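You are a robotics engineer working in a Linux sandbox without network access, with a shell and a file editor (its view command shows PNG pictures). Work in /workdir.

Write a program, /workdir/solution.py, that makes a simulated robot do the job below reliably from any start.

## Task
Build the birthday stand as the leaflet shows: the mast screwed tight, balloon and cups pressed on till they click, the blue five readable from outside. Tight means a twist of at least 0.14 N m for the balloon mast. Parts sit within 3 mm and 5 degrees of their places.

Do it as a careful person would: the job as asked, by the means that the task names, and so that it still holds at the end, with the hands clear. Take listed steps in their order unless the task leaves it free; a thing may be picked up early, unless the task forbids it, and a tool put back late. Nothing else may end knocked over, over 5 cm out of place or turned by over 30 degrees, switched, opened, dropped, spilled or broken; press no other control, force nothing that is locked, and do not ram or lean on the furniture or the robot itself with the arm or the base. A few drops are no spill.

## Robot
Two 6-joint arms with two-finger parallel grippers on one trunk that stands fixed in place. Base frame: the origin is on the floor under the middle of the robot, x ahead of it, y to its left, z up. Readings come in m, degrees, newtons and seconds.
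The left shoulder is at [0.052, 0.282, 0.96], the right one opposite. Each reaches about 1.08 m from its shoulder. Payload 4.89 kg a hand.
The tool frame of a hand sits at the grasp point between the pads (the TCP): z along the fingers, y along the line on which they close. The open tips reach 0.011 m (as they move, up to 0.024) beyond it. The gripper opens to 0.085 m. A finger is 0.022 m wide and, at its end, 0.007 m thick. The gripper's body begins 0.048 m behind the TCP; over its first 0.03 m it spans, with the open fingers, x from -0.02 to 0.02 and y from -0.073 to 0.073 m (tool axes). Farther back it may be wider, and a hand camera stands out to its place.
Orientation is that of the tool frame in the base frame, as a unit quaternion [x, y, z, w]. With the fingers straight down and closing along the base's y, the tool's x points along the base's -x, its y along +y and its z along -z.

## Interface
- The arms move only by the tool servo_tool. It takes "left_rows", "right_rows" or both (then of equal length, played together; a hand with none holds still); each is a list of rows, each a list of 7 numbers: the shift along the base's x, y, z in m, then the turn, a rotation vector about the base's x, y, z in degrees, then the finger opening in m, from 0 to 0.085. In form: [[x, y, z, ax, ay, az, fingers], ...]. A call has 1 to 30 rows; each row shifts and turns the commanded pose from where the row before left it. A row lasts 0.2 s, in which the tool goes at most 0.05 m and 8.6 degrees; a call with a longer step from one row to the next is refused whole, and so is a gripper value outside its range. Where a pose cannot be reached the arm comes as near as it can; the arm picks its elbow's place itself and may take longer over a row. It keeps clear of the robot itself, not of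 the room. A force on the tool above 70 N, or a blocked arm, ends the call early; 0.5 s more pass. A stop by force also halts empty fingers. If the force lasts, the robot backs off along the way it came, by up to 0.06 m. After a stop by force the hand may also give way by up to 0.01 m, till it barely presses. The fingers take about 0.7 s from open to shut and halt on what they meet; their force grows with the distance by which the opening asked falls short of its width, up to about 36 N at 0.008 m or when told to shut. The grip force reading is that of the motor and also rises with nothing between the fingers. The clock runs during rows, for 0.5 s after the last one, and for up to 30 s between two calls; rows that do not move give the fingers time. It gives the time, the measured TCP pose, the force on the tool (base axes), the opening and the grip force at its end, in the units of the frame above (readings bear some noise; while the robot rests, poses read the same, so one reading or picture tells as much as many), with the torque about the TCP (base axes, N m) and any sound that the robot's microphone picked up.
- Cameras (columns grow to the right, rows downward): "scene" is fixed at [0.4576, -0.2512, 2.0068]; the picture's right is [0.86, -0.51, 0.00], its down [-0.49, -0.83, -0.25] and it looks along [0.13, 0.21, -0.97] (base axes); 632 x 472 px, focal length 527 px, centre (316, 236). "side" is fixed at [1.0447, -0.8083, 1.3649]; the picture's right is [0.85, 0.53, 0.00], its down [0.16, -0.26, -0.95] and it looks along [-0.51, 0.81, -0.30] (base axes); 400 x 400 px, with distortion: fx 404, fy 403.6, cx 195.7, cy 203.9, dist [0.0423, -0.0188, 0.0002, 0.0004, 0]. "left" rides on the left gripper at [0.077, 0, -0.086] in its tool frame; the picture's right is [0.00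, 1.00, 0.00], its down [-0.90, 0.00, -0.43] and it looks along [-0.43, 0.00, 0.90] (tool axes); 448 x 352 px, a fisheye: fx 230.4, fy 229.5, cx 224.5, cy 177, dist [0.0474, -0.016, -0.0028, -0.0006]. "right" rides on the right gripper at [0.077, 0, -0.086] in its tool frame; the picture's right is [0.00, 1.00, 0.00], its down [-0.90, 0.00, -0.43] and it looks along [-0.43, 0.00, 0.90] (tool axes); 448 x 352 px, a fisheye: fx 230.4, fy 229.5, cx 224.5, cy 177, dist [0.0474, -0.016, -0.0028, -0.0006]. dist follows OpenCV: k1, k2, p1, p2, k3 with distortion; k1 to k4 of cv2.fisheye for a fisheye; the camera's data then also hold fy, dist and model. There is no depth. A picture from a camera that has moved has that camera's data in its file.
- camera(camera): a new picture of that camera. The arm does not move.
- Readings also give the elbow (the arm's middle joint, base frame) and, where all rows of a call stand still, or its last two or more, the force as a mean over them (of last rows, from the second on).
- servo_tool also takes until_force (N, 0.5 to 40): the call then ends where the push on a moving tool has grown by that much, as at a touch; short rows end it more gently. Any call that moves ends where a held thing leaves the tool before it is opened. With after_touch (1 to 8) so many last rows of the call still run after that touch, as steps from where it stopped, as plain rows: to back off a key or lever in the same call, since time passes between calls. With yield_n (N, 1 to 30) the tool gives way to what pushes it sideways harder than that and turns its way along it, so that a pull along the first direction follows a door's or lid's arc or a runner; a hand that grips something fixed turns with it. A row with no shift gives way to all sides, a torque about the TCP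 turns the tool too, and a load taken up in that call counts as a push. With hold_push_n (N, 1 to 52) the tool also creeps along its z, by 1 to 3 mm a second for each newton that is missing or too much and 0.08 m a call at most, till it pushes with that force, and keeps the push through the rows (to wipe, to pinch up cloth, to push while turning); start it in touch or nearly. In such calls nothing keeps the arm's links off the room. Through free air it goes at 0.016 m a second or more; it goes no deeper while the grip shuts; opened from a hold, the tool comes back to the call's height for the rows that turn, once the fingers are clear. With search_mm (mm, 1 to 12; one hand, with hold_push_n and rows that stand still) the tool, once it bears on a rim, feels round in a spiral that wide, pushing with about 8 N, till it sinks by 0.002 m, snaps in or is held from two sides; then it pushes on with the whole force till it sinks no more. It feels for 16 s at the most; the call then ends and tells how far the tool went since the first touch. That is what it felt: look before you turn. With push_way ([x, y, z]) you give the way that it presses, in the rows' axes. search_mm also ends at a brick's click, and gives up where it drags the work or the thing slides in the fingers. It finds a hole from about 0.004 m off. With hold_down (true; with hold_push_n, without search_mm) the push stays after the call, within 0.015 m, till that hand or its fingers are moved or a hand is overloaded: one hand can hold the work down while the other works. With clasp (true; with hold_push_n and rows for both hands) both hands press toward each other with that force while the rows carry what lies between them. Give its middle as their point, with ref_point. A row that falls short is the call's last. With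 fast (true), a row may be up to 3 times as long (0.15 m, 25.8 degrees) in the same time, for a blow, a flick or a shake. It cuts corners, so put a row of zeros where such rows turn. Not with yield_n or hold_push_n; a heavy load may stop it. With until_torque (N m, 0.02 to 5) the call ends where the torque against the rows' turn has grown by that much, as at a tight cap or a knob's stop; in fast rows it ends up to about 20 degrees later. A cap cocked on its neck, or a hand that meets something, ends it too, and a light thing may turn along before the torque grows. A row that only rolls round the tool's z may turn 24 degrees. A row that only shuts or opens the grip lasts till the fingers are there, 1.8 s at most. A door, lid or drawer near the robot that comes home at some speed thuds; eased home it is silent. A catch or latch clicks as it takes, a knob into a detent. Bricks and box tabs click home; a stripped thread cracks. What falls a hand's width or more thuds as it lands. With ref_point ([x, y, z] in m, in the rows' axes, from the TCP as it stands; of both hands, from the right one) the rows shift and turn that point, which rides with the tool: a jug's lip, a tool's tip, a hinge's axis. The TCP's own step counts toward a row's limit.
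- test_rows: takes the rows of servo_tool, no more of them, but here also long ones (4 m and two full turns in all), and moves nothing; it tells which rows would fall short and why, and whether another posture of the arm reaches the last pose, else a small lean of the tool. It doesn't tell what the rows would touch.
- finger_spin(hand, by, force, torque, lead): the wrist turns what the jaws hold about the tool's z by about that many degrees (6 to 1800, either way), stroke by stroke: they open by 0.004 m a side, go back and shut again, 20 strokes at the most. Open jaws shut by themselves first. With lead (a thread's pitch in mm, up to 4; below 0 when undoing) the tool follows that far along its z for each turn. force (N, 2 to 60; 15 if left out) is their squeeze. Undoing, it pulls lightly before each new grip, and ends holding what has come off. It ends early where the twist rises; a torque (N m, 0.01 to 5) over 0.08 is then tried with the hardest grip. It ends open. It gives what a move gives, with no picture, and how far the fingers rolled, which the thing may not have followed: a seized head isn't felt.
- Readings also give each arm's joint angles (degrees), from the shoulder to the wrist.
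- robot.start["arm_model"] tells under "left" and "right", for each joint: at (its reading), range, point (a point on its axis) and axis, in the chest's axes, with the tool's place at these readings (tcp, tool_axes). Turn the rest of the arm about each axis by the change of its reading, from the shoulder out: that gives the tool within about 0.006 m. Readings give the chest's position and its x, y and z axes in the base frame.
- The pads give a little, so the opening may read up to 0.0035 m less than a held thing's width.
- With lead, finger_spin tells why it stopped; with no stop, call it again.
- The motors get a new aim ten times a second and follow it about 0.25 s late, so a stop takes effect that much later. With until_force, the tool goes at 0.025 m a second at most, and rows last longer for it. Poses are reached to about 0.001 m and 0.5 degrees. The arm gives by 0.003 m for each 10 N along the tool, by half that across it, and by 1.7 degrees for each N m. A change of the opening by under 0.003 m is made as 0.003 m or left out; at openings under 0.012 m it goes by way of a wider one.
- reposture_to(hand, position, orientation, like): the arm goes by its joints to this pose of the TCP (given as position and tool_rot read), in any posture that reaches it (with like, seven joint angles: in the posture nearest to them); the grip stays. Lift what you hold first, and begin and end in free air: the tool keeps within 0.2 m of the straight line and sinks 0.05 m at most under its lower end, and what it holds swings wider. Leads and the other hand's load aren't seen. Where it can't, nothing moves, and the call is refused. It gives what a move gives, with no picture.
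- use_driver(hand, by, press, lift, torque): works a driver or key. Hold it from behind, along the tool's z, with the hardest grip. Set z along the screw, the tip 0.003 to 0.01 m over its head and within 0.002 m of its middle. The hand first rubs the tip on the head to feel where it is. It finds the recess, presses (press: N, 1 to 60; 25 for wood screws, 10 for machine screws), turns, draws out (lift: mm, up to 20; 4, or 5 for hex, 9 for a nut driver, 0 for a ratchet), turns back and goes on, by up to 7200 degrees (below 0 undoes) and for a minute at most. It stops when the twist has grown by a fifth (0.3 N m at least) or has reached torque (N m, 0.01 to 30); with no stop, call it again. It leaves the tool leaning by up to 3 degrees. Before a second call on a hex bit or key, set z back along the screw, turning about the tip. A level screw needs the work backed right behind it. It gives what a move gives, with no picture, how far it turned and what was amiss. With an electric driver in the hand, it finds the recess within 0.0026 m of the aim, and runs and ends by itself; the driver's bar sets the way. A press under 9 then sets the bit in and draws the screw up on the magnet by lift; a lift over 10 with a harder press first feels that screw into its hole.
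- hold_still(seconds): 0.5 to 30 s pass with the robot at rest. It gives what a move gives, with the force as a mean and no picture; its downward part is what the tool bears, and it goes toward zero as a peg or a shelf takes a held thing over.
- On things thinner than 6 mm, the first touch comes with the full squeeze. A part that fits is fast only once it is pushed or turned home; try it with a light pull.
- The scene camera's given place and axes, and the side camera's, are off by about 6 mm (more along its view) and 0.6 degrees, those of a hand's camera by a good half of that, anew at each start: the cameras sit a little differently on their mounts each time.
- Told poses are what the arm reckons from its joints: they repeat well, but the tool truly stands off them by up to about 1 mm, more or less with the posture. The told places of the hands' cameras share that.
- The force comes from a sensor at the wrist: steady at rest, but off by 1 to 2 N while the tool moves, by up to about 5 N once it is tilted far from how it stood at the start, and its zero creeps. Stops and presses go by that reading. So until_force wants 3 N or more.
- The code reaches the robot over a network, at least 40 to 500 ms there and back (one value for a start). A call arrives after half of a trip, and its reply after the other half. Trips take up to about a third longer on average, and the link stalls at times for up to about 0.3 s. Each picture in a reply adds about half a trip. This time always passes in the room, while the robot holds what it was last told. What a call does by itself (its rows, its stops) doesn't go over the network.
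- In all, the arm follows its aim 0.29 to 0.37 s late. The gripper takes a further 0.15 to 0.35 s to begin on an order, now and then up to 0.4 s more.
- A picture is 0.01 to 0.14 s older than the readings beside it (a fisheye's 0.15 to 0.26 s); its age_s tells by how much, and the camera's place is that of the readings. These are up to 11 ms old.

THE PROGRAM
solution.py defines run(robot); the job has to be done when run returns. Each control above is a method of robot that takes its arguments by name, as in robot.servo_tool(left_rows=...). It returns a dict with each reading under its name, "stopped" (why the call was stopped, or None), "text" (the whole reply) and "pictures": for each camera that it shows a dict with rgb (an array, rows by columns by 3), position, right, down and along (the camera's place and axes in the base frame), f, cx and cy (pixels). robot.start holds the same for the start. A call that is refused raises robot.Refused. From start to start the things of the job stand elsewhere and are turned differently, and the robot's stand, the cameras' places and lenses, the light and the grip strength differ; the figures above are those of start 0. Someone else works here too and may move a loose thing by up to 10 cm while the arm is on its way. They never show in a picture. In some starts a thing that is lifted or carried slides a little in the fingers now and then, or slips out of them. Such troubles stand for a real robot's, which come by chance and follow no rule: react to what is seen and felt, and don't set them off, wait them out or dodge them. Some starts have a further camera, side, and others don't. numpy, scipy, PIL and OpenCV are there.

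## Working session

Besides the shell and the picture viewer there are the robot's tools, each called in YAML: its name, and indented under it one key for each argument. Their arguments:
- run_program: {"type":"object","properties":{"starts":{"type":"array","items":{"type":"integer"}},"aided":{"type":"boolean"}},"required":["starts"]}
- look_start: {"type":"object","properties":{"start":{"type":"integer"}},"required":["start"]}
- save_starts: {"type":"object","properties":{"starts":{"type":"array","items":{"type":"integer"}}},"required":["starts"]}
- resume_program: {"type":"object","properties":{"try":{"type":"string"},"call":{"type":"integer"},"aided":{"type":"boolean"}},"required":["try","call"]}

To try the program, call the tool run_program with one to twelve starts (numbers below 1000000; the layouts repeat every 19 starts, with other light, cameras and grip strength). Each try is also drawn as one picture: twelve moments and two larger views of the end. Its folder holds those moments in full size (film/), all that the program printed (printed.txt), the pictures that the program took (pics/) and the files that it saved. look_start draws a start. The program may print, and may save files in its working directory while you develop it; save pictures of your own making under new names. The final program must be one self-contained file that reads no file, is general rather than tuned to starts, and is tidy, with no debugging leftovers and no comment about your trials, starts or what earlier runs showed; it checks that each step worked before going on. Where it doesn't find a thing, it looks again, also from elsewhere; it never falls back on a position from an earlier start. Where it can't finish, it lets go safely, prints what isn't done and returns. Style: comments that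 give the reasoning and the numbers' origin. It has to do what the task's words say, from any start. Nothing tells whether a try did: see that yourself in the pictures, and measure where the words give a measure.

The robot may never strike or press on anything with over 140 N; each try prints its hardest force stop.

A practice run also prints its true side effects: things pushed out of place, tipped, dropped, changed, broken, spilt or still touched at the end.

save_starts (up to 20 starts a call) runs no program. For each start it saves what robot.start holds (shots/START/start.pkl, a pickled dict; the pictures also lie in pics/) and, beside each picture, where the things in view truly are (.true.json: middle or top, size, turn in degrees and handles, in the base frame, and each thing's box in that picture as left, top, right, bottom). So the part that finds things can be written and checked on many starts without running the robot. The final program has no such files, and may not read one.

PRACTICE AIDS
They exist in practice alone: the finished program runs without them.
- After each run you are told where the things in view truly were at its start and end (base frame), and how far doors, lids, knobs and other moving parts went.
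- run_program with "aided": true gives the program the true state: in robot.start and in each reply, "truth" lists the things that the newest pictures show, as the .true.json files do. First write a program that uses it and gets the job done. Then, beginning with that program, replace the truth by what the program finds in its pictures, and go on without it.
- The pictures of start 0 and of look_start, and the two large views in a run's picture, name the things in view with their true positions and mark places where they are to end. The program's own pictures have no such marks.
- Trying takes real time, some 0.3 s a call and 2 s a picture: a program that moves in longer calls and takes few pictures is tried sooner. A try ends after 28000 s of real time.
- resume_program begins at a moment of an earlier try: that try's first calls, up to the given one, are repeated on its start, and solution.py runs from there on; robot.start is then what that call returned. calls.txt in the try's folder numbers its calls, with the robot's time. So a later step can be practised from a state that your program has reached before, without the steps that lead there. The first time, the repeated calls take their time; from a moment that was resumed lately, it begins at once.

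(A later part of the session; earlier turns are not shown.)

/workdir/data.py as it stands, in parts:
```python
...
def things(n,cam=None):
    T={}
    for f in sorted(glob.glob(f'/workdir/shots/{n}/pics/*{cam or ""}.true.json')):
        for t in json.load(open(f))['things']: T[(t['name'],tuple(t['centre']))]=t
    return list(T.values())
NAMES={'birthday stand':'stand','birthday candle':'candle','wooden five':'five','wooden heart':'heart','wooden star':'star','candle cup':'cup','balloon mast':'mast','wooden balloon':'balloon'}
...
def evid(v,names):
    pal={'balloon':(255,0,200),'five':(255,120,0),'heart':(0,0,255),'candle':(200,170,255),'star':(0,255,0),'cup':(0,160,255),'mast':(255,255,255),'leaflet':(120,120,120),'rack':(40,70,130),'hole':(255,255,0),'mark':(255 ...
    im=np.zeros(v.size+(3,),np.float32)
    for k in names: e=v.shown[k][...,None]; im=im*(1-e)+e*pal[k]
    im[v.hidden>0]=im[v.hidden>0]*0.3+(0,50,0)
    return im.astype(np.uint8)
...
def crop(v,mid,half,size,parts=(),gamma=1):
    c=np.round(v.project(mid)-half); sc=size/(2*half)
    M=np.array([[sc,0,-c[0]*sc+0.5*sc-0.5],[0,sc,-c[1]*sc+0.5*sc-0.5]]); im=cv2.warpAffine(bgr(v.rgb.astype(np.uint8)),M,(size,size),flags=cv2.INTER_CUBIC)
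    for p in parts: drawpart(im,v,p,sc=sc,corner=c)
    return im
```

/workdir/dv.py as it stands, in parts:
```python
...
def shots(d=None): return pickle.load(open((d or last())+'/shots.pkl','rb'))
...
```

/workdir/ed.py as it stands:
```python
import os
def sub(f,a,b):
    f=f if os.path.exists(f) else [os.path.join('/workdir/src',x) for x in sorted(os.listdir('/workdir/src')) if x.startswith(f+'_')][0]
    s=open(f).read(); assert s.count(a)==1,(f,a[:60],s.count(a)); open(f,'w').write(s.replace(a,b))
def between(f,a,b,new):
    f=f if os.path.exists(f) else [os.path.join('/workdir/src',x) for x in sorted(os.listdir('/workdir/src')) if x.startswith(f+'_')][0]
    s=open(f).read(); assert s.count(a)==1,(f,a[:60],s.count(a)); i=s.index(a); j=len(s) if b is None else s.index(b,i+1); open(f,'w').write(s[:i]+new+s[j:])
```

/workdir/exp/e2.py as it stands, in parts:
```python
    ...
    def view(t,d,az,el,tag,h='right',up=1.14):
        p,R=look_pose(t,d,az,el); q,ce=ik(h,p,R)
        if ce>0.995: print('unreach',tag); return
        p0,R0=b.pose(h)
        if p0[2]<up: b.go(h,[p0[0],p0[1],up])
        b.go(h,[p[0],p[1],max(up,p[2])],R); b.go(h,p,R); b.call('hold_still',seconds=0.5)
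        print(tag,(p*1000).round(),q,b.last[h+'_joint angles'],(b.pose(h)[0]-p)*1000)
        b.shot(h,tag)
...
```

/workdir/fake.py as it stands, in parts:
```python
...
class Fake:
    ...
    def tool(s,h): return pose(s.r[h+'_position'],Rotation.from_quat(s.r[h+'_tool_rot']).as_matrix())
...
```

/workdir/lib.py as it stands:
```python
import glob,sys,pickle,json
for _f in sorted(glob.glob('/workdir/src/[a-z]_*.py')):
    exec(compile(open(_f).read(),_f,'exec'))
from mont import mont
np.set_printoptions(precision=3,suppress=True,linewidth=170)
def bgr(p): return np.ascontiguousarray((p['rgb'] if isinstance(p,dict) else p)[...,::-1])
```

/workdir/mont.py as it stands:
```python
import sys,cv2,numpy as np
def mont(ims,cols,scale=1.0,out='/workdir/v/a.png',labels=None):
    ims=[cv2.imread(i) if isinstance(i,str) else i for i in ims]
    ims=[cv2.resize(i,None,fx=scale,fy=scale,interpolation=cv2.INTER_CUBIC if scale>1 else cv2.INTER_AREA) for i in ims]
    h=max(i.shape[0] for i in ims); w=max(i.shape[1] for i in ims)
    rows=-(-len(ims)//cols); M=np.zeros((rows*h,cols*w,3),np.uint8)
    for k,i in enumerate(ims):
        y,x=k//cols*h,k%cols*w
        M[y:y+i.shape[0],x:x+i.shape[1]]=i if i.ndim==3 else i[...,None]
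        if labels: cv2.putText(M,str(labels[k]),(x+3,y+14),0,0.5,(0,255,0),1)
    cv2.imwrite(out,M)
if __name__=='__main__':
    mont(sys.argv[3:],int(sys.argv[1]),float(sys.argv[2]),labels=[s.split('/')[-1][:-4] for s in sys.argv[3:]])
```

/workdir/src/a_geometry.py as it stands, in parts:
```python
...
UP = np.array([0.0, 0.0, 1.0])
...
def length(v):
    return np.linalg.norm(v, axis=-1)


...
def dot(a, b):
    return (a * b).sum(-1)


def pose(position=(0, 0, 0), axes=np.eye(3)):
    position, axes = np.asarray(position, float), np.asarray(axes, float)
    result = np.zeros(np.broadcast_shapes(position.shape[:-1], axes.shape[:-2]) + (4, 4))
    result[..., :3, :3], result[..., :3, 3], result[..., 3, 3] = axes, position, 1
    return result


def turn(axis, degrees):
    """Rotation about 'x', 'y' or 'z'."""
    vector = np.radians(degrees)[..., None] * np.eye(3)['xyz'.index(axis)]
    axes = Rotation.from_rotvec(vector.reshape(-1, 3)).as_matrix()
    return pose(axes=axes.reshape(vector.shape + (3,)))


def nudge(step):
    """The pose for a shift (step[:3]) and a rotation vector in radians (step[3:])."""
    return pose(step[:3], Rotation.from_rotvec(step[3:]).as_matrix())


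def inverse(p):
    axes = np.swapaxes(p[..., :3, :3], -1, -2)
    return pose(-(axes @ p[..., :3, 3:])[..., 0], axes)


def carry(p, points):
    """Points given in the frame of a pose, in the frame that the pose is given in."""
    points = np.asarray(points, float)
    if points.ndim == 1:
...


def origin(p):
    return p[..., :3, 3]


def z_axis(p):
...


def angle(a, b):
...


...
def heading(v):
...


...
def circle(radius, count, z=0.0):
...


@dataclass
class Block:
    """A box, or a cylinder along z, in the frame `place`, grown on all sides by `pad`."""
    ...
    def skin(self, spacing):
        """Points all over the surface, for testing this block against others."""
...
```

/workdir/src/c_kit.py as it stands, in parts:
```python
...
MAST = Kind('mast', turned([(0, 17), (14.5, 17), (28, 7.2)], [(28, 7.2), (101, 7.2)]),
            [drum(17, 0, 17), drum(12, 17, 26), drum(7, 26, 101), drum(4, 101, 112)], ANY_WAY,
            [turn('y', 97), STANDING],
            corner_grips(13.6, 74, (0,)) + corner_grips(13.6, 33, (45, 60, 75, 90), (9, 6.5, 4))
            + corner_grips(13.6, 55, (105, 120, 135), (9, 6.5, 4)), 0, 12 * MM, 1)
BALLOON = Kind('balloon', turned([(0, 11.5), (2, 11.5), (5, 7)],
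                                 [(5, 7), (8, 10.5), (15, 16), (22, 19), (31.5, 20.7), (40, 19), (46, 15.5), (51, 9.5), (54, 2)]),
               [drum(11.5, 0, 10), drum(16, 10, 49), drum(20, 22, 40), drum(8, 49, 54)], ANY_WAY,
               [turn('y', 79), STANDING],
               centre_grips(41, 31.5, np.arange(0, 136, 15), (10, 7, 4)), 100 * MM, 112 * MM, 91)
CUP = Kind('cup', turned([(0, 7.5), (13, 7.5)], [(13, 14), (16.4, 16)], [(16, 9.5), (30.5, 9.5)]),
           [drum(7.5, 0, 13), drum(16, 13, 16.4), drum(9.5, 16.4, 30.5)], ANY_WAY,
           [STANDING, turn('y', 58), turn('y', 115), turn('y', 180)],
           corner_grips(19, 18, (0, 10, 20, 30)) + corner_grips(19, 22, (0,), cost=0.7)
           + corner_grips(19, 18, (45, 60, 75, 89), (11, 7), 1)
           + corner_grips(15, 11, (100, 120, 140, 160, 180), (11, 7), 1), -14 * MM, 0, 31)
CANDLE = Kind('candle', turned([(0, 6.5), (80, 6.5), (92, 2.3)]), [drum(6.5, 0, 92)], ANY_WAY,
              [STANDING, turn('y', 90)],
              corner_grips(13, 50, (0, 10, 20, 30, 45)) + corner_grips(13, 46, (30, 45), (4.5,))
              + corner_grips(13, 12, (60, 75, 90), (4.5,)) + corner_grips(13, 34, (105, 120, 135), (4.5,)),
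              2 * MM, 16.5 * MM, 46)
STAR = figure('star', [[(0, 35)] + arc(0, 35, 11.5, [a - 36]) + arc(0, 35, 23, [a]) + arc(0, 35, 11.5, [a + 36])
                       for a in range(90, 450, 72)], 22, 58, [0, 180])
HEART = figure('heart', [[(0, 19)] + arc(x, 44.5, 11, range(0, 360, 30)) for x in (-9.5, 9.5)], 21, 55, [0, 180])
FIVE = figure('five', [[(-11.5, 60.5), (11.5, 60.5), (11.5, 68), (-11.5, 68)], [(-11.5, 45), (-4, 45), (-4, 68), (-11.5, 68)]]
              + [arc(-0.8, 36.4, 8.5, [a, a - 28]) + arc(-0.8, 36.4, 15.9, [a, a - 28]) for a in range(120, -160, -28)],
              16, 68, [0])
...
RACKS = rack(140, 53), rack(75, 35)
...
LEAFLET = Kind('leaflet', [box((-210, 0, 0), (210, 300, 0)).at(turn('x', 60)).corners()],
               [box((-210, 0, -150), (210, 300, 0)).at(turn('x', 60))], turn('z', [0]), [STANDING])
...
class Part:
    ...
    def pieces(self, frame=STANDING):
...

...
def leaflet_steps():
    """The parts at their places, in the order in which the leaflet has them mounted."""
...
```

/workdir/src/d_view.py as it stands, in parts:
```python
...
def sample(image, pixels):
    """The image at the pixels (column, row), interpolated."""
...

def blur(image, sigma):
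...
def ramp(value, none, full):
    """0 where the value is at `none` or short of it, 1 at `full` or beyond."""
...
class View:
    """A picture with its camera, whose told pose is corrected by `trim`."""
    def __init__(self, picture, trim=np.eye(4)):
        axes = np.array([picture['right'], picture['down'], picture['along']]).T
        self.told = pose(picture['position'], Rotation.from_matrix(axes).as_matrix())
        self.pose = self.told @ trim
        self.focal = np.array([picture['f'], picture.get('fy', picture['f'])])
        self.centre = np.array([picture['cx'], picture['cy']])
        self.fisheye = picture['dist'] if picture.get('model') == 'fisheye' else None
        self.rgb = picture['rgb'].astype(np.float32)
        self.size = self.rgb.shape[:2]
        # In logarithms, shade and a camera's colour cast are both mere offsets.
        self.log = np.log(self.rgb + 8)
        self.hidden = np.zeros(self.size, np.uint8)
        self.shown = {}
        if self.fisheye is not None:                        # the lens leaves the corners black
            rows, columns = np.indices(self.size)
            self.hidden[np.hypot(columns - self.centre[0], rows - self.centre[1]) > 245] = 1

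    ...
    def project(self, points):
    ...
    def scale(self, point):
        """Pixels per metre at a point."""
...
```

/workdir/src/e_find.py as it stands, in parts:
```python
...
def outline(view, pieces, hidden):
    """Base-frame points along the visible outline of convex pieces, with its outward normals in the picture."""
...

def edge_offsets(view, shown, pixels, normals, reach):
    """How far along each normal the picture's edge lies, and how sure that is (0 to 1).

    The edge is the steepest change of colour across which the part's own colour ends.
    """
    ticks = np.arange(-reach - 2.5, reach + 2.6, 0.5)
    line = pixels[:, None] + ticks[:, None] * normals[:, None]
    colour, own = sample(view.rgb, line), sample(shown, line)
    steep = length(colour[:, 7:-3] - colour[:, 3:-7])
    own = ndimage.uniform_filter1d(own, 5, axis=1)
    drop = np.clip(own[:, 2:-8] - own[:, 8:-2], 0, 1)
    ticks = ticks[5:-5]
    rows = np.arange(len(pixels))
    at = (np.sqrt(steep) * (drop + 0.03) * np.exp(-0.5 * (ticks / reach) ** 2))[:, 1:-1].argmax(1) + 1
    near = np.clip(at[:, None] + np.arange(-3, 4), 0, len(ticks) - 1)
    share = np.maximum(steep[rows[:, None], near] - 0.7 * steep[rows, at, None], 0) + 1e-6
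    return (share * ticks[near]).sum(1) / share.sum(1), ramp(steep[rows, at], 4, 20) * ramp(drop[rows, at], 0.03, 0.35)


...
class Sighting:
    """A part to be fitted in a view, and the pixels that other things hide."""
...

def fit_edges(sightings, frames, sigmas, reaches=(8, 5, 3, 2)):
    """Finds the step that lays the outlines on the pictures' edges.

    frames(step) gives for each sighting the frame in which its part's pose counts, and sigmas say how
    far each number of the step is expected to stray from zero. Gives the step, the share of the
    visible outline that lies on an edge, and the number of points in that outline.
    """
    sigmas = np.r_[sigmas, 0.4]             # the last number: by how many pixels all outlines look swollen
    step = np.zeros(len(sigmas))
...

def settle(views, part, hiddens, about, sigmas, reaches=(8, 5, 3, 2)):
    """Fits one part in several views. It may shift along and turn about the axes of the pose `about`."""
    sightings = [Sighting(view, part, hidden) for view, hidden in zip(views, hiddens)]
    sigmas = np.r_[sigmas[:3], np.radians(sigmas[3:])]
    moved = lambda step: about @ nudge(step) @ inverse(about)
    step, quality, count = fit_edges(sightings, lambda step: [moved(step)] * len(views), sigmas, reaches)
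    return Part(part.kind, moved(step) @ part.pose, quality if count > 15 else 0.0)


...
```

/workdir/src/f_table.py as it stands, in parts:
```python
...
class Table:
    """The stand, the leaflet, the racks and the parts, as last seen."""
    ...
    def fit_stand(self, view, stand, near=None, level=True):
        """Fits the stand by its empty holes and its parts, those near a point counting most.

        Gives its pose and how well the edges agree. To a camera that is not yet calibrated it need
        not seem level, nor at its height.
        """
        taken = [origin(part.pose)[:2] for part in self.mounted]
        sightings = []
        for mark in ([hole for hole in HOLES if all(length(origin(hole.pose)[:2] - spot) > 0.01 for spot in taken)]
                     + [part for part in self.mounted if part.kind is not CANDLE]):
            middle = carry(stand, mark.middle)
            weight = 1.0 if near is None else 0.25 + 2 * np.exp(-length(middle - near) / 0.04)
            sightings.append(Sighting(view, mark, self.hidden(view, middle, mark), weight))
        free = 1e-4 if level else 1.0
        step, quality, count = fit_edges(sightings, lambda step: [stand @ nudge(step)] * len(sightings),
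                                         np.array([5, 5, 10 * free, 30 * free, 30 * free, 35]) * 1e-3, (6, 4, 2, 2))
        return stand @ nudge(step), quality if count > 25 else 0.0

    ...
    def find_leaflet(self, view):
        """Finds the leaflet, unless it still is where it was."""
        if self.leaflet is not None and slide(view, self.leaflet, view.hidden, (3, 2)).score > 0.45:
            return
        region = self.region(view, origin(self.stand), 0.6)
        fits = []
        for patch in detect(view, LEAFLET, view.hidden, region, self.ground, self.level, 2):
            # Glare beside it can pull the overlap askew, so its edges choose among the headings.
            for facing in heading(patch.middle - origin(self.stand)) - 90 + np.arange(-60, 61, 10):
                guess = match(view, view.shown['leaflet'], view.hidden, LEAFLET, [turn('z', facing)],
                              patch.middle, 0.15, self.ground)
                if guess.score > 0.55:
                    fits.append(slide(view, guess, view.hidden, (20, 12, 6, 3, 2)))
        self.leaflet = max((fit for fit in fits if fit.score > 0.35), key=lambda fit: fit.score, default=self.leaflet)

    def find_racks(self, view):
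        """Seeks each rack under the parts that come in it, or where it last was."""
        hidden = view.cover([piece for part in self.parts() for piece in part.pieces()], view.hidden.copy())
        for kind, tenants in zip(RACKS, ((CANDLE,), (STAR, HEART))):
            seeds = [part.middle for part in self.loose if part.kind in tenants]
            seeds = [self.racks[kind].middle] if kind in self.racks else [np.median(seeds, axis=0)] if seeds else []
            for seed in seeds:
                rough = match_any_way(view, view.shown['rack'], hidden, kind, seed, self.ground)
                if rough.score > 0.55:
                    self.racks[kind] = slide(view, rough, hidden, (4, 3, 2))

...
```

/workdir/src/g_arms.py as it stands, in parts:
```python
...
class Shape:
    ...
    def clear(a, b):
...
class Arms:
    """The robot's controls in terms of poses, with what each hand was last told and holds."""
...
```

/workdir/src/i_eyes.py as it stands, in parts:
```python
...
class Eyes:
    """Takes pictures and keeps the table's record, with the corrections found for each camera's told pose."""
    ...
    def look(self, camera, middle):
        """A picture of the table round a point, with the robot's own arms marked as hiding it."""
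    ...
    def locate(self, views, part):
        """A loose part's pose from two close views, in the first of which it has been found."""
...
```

```bash
cd /workdir
cat > replay.py <<'E'
from data import *
KINDS={k.name:k for k in (MAST,BALLOON,CUP,CANDLE,STAR,HEART,FIVE,LEAFLET)}
def P(p): return None if p is None else Part(KINDS[p[0]],p[1].copy(),p[2])
class Stub:
    Refused=Exception
    def __init__(s,reading,pic=None): s.start=reading; s.pic=pic
    def camera(s,camera): return dict(pictures={camera:s.pic})
    def servo_tool(s,**k): return dict(s.start,stopped=None)
def eyes_at(rec):
    st=rec['state']; a=Arms(Stub(st['reading'],rec.get('pic'))); t=Table(st['level']); t.stand=st['stand']; t.leaflet=P(st['leaflet'])
    t.racks={RACKS[i]:Part(RACKS[i],p) for i,p in st['racks'].items()}; t.loose=[P(p) for p in st['loose']]; t.mounted=[P(p) for p in st['mounted']]
    a.load={h:P(p) for h,p in st['load'].items()}; e=Eyes(a,t); e.trim=dict(st['trim']); return e
def load(run): return pickle.load(open(glob.glob(f'/workdir/runs/{run}*/log.pkl')[0],'rb'))
def view_of(L,i):
    v=eyes_at(L[i]).look(*L[i]['args'][:2]); v.truth=L[i]['truth']; return v
def args_of(L,rec,e):
    def dec(x):
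        if isinstance(x,list): return [dec(y) for y in x]
        if isinstance(x,tuple) and x[0]=='view': return view_of(L,x[1])
        if isinstance(x,tuple) and x[0]=='part':
            p=P(x[1]); return next((q for q in e.table.loose+e.table.mounted if q.kind is p.kind and np.allclose(q.pose,p.pose)),p)
        return collections.Counter(g.kind for g in leaflet_steps())-collections.Counter(g.kind for g in e.table.mounted) if x is None else x
    return [dec(x) for x in rec['args']]
def panel(v,part,size=300,name=None,grow=1.4):
    half=grow*part.kind.radius*v.scale(part.middle); a=crop(v,part.middle,half,size,[part])
    import copy; w=copy.copy(v); w.rgb=evid(v,[name or part.kind.name])[...,::-1].astype(np.float32); return [a,crop(w,part.middle,half,size,[part])]
def truth_err(v,part):
    c=[t for t in v.truth if NAMES.get(t['name'])==part.kind.name]
    if not c: return None
    mid=carry(part.pose,(part.kind.skin.min(0)+part.kind.skin.max(0))/2*[0,0,1]); t=min(c,key=lambda t:length(np.array(t['centre'])-mid))
    return (mid-t['centre'])*1000,float(angle(z_axis(part.pose),UP))-t['tilt'],(float(heading(part.pose[:3,0]))-t['yaw']+180)%360-180
E
cat > /tmp/t11.py <<'E'
import sys; sys.path[:0]=['/workdir']
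from replay import *
L=load('014'); ims=[]
R=[r for r in L if r['what'] in('measure_load','seen_home','locate')]
print([(r['what'],r['n']) for r in R])
for r in R:
    if r['n'] not in (45,57,117,126,179,188,148,169): continue
    e=eyes_at(r); a=args_of(L,r,e)
    if r['what']=='measure_load': p=e.arms.load[a[0]]; p=Part(p.kind,e.arms.tool(a[0])@p.pose); vs=a[1]
    elif r['what']=='locate': p=e.locate(*a); vs=a[0]
    else: p=Part(a[1].kind,e.table.stand@a[1].pose); vs=[a[0]]
    for v in vs: ims+=panel(v,p,250)
mont(ims,6,1)
E
python3 /tmp/t11.py
```

```text
[('locate', 45), ('measure_load', 58), ('measure_load', 66), ('measure_load', 74), ('measure_load', 82), ('measure_load', 90), ('measure_load', 98), ('measure_load', 106), ('measure_load', 117), ('seen_home', 126), ('locate', 139), ('measure_load', 148), ('seen_home', 156), ('locate', 169), ('measure_load', 179), ('seen_home', 188)]
```

View /workdir/v/a.png

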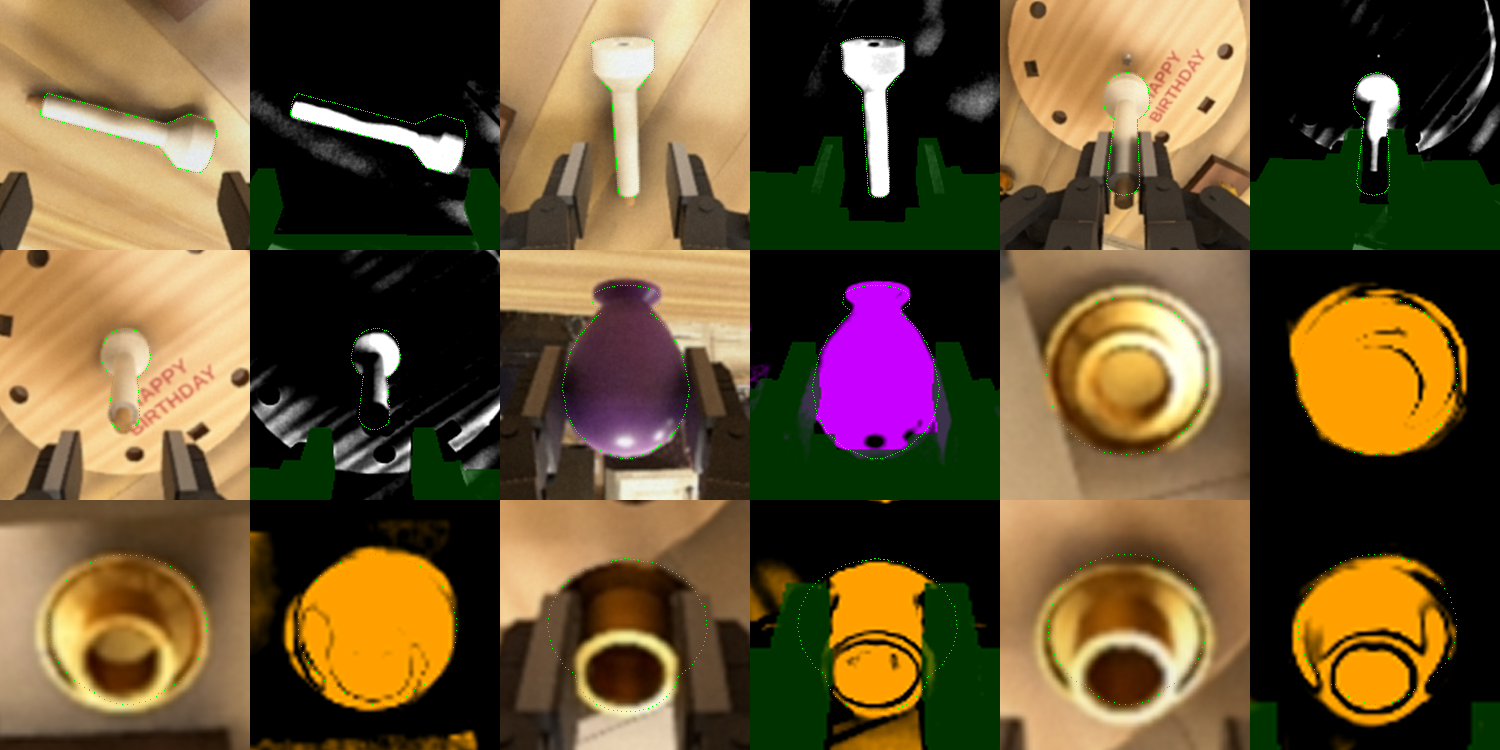

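```bash
cd /workdir; python3 - <<'E'
from ed import *
sub('d',"        self.hidden = np.zeros(self.size, np.uint8)\n","""        smooth = blur(np.log(self.rgb + 24), 0.7)          # the offset keeps the grain of dark pixels down
        self.slopes = [cv2.Sobel(smooth, -1, *order, scale=1 / 8) for order in ((1, 0), (0, 1))]
        self.hidden = np.zeros(self.size, np.uint8)
""")
between('e','def edge_offsets(','@dataclass\nclass Sighting','''def edges_near(view, shown, pixels, normals, reach):
    """The four best edges on each normal: their offsets in pixels, and how well each suits (0 to 1).

    An edge suits if it runs along the outline, and the more so if the part's colour ends there.
    """
    ticks = np.arange(-reach - 2, reach + 2.1, 0.5)
    line = pixels[:, None] + ticks[:, None] * normals[:, None]
    by_column, by_row = (sample(slope, line) for slope in view.slopes)
    nx, ny = normals.T[..., None, None]
    across, lengthwise = length(by_column * nx + by_row * ny), length(by_row * nx - by_column * ny)
    before, here, after = across[:, 3:-5], across[:, 4:-4], across[:, 5:-3]
    own = sample(shown, line)
    suits = (((here > before) & (here >= after)) * ramp(here - lengthwise[:, 4:-4], 0.008, 0.06)
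             * (0.55 + 0.45 * own[:, :-8]) * (1 - 0.6 * own[:, 8:]))
    offsets = ticks[4:-4] + 0.25 * (before - after) / np.minimum(before - 2 * here + after, -1e-6) * (suits > 0)
    best = np.argsort(-suits, axis=1)[:, :4]
    return np.take_along_axis(offsets, best, 1), np.take_along_axis(suits, best, 1)


''')
between('e','def fit_edges(','def settle(','''def fit_edges(sightings, frames, sigmas, reach):
    """Finds the step that lays the outlines on edges that are at most `reach` pixels off.

    frames(step) gives for each sighting the frame in which its part's pose counts, and sigmas say how
    far each number of the step is expected to stray from zero. Gives the step and the share of the
    visible outline that lies on an edge.
    """
    sigmas = np.asarray(sigmas, float)
    step, random = np.zeros(len(sigmas)), np.random.default_rng(0)         # the step counts in sigmas
    for first, reach in ((True, reach), (False, 3), (False, 2)):
        rows = []
        tried = [frames((step + d) * sigmas) for d in np.r_[[0 * step], 1e-3 * np.eye(len(step))]]
        for s, placed in zip(sightings, np.swapaxes(tried, 0, 1)):
            points, normals = outline(s.view, s.part.pieces(placed[0]), s.hidden)
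            if len(points):
                pixels = s.view.project(carry(placed @ inverse(placed[0]), points))
                rows.append((dot(pixels[1:] - pixels[0], normals).T * 1e3, np.full(len(points), s.weight),
                             *edges_near(s.view, s.view.shown[s.part.kind.name], pixels[0], normals, reach)))
        if sum(len(row[1]) for row in rows) < 15:
            return step * sigmas, 0.0
        slopes, weight, offsets, suits = map(np.concatenate, zip(*rows))
        offsets = offsets + (slopes @ step)[:, None]

        def support(moved, width):
            return suits * np.exp(-0.5 * ((moved[..., None] - offsets) / width) ** 2)

        if first:                           # a narrowing random search, so that a near edge cannot trap the fit
            trials, every = random.normal(size=(500, len(step))), len(weight) // 120 + 1
            for width in np.geomspace(max(reach / 4, 1), 1, 4):
                moved = trials @ slopes[::every].T
                near = suits[::every] * np.exp(-0.5 * ((moved[..., None] - offsets[::every]) / width) ** 2)
                merit = 60 * np.average(near.max(-1), 1, weight[::every]) - 0.5 * dot(trials, trials)
                best = trials[np.argsort(-merit)[:25]]
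                spread = np.linalg.inv(np.eye(len(step)) * 4 + slopes.T @ slopes / (len(slopes) * width ** 2) * 2)
                trials = np.r_[best, np.repeat(best, 12, 0) + random.multivariate_normal(0 * step, spread, 300)]
            step = best[0]
        for width in (1.3, 1.0, 0.8):
            near = support(slopes @ step, width)
            trust = 0.5 * weight * near.max(1)
            edge = np.take_along_axis(offsets, near.argmax(1)[:, None], 1)[:, 0]
            step = np.linalg.solve(slopes.T @ (trust[:, None] * slopes) + np.eye(len(step)), slopes.T @ (trust * edge))
    return step * sigmas, float(np.average(support(slopes @ step, 1.0).max(1), weights=weight))


''')
between('e','def settle(',None,'''def settle(views, part, hiddens, about, sigmas, reach=10):
    """Fits one part in several views. It may shift along and turn about the axes of the pose `about`."""
    def moved(step):
        return about @ nudge(step) @ inverse(about)

    step, quality = fit_edges([Sighting(view, part, hidden) for view, hidden in zip(views, hiddens)],
                              lambda step: [moved(step)] * len(views), np.r_[sigmas[:3], np.radians(sigmas[3:])], reach)
    return Part(part.kind, moved(step) @ part.pose, quality)


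def slide(view, part, hidden, reach):
    """Fits a part that can only shift and turn on the level, by up to about `reach` pixels."""
    shift = 0.4 * reach / view.scale(part.middle)
    return settle([view], part, [hidden], pose(part.middle),
                  [shift, shift, 1e-6, 1e-4, 1e-4, min(np.degrees(shift / part.kind.radius), 10)], reach)
''')
sub('f',"step, quality, count = fit_edges(","step, quality = fit_edges(")
sub('f',"""                                         np.array([5, 5, 10 * free, 30 * free, 30 * free, 35]) * 1e-3, (6, 4, 2, 2))
        return stand @ nudge(step), quality if count > 25 else 0.0""","""                                  np.array([2, 2, 5 * free, 15 * free, 15 * free, 15]) * 1e-3, 7)
        return stand @ nudge(step), quality""")
sub('f',"view.hidden, (3, 2)).score > 0.45","view.hidden, 3).score > 0.45")
sub('f',"(20, 12, 6, 3, 2)","20")
sub('f',"(4, 3, 2)","4")
sub('f',"hidden, (3, 2))","hidden, 3)")
E
cat > /tmp/t11.py <<'E'
import sys,time; sys.path[:0]=['/workdir']
from replay import *
import lib
L=load(sys.argv[1]); ims=[]; show=[int(x) for x in sys.argv[2:]]
G=Eyes.locate.__globals__; fits=[]; old=G['settle']
def spy(*a,**k): r=old(*a,**k); fits.append(r); return r
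G['settle']=spy
for r in L:
    if r['what'] not in('measure_load','seen_home','locate'): continue
    e=eyes_at(r); a=args_of(L,r,e); fits.clear(); t=time.time()
    try: res=getattr(e,r['what'])(*a)
    except Setback as s: res='SETBACK'
    vs=a[1] if r['what']=='measure_load' else a[0] if r['what']=='locate' else [a[0]]
    p=res if isinstance(res,Part) else max(fits,key=lambda f:f.score); er=truth_err(vs[-1],p)
    print(r['n'],r['what'],p.kind.name,'%.2f'%p.score,'' if isinstance(res,Part) or res is None else res,er and (np.round(er[0],1),round(er[1],1),round(er[2])),'%.1fs'%(time.time()-t))
    if r['n'] in show:
        for v in vs: ims+=panel(v,p,250)[:1]
if ims: mont(ims,6,1)
E
python3 /tmp/t11.py 014 45 58 117 126 179 188 148 169 139
```

```text
45 locate mast 0.75  (array([-0.3,  0.8, -0.2]), -0.4, 124) 0.0s
58 measure_load mast 0.48  (array([0.5, 0. , 1.4]), -1.7, -164) 0.0s
66 measure_load mast 0.47  (array([0.7, 0.3, 0.4]), -1.0, -164) 0.0s
74 measure_load mast 0.48  (array([0.8, 0.1, 1. ]), -1.6, -164) 0.0s
82 measure_load mast 0.49  (array([0.8, 0.2, 1.1]), -1.3, -164) 0.0s
90 measure_load mast 0.47  (array([0.4, 0.3, 0.7]), -1.7, -163) 0.0s
98 measure_load mast 0.48  (array([0.4, 0.1, 0.8]), -1.4, -163) 0.0s
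106 measure_load mast 0.50  (array([ 0.7, -0.6,  0.4]), -1.6, -163) 0.0s
117 measure_load mast 0.53  (array([ 0.3,  2.4, -0.5]), -0.8, -169) 0.0s
126 seen_home mast 0.55 True (array([ 0.4,  0.7, -0. ]), 1.2, -39) 0.0s
139 locate balloon 0.76  (array([-1.8, -0.4,  0.4]), -1.8, -84) 0.0s
148 measure_load balloon 0.63  (array([-1.5,  0.6, -0.6]), 1.5, -84) 0.0s
156 seen_home balloon 0.61 True (array([ 1.2, -0.8,  0.6]), 0.7, -25) 0.0s
169 locate cup 0.68  (array([-0.5,  1. ,  3.6]), 3.5, -152) 0.0s
179 measure_load cup 0.85  (array([-0.8,  0.3,  1.9]), -0.5, -108) 0.0s
188 seen_home cup 0.67 False (array([1.3, 1.4, 1.5]), -2.2, 27) 0.0s
```

View /workdir/v/a.png

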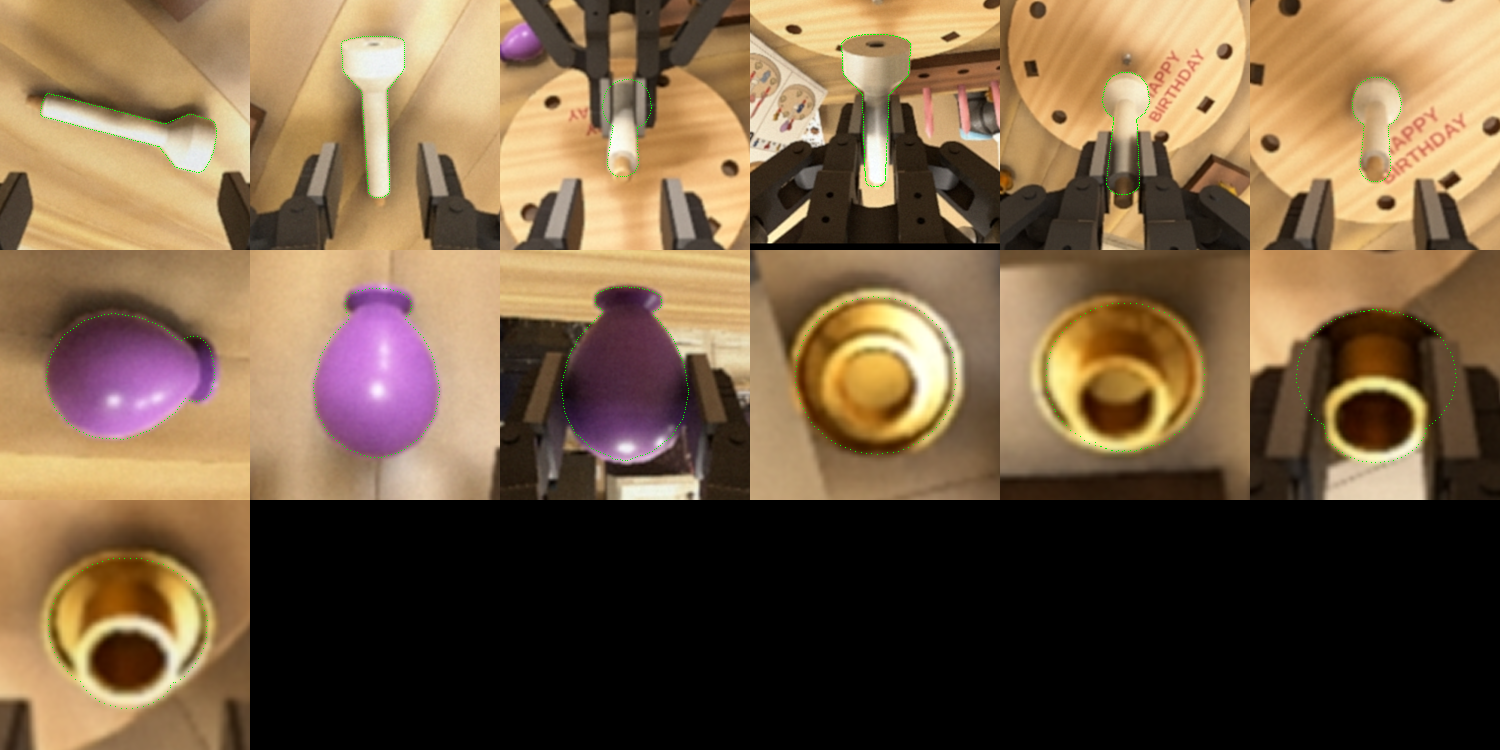

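```bash
cd /workdir; cat > /tmp/t12.py <<'E'
import sys; sys.path[:0]=['/workdir']
from replay import *
print({NAMES[t['name']]:(t['size'],t['foot_top_z']) for t in things(0)})
S=pickle.load(open('runs/004_start0/shots.pkl','rb')); trim=nudge(np.load('/tmp/corr0.npy')[:6]); ims=[]
def plane(v,F,half,part=None,n=480):
    u,w=np.meshgrid(np.linspace(-half,half,n),np.linspace(half,-half,n))
    px=v.project(carry(F,np.stack([u,0*u,w],-1).reshape(-1,3))).reshape(n,n,2)
    im=bgr(np.clip(cv2.remap(v.rgb,px.astype(np.float32),None,cv2.INTER_CUBIC),0,255).astype(np.uint8))
    for a in np.arange(-0.05,0.051,0.005):
        for b in np.arange(-0.05,0.051,0.005):
            cv2.circle(im,(int((a+half)/2/half*(n-1)+.5),int((half-b)/2/half*(n-1)+.5)),1,(0,255,0) if abs(a*b)>1e-9 else (255,255,0),-1)
    return im
for i,c,yaw in ((10,[0.533,-0.152,0.970+0.035],-55),(11,[0.727,-0.214,0.975+0.035],-45),(12,[0.762,-0.178,0.975+0.035],-45)):
    v=View(S[i]['pic'],trim); F=pose(c)@turn('z',yaw)
    if dot(F[:3,1],origin(v.pose)-c)>0: F=F@turn('z',180)
    ims.append(plane(v,F@pose((0,-0.006,0)),0.04)); print(i,angle(origin(v.pose)-c,UP),angle(origin(v.pose)-c,-F[:3,1]))
L=load('014')
for r in L:
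    if r['what']=='locate' and r['n']==169:
        for v in args_of(L,r,eyes_at(r))[0]: ims.append(plane(v,pose([0.3487,0.0146,0.97+0.0164])@turn('x',-90),0.025))
v=View(S[8]['pic'],trim); c=np.array([0.4845,-0.0928,0.985]); ims.append(plane(v,pose(c)@turn('z',heading(c-origin(v.pose))-90),0.025))
mont(ims,3,1)
E
python3 /tmp/t12.py
```

```text
{'stand': ([0.23, 0.23, 0.038], [0.97, 1.008]), 'candle': ([0.013, 0.013, 0.092], [0.975, 1.067]), 'five': ([0.032, 0.012, 0.068], [0.97, 1.038]), 'heart': ([0.042, 0.012, 0.055], [0.975, 1.03]), 'star': ([0.044, 0.012, 0.058], [0.975, 1.033]), 'cup': ([0.032, 0.032, 0.031], [0.97, 1.001]), 'mast': ([0.034, 0.034, 0.112], [0.956, 1.008]), 'balloon': ([0.042, 0.04, 0.054], [0.964, 1.013])}
10 64.858247546809 25.193030280380462
11 61.68774117459097 28.36754721750033
12 56.8150215371337 48.01748561037213
```

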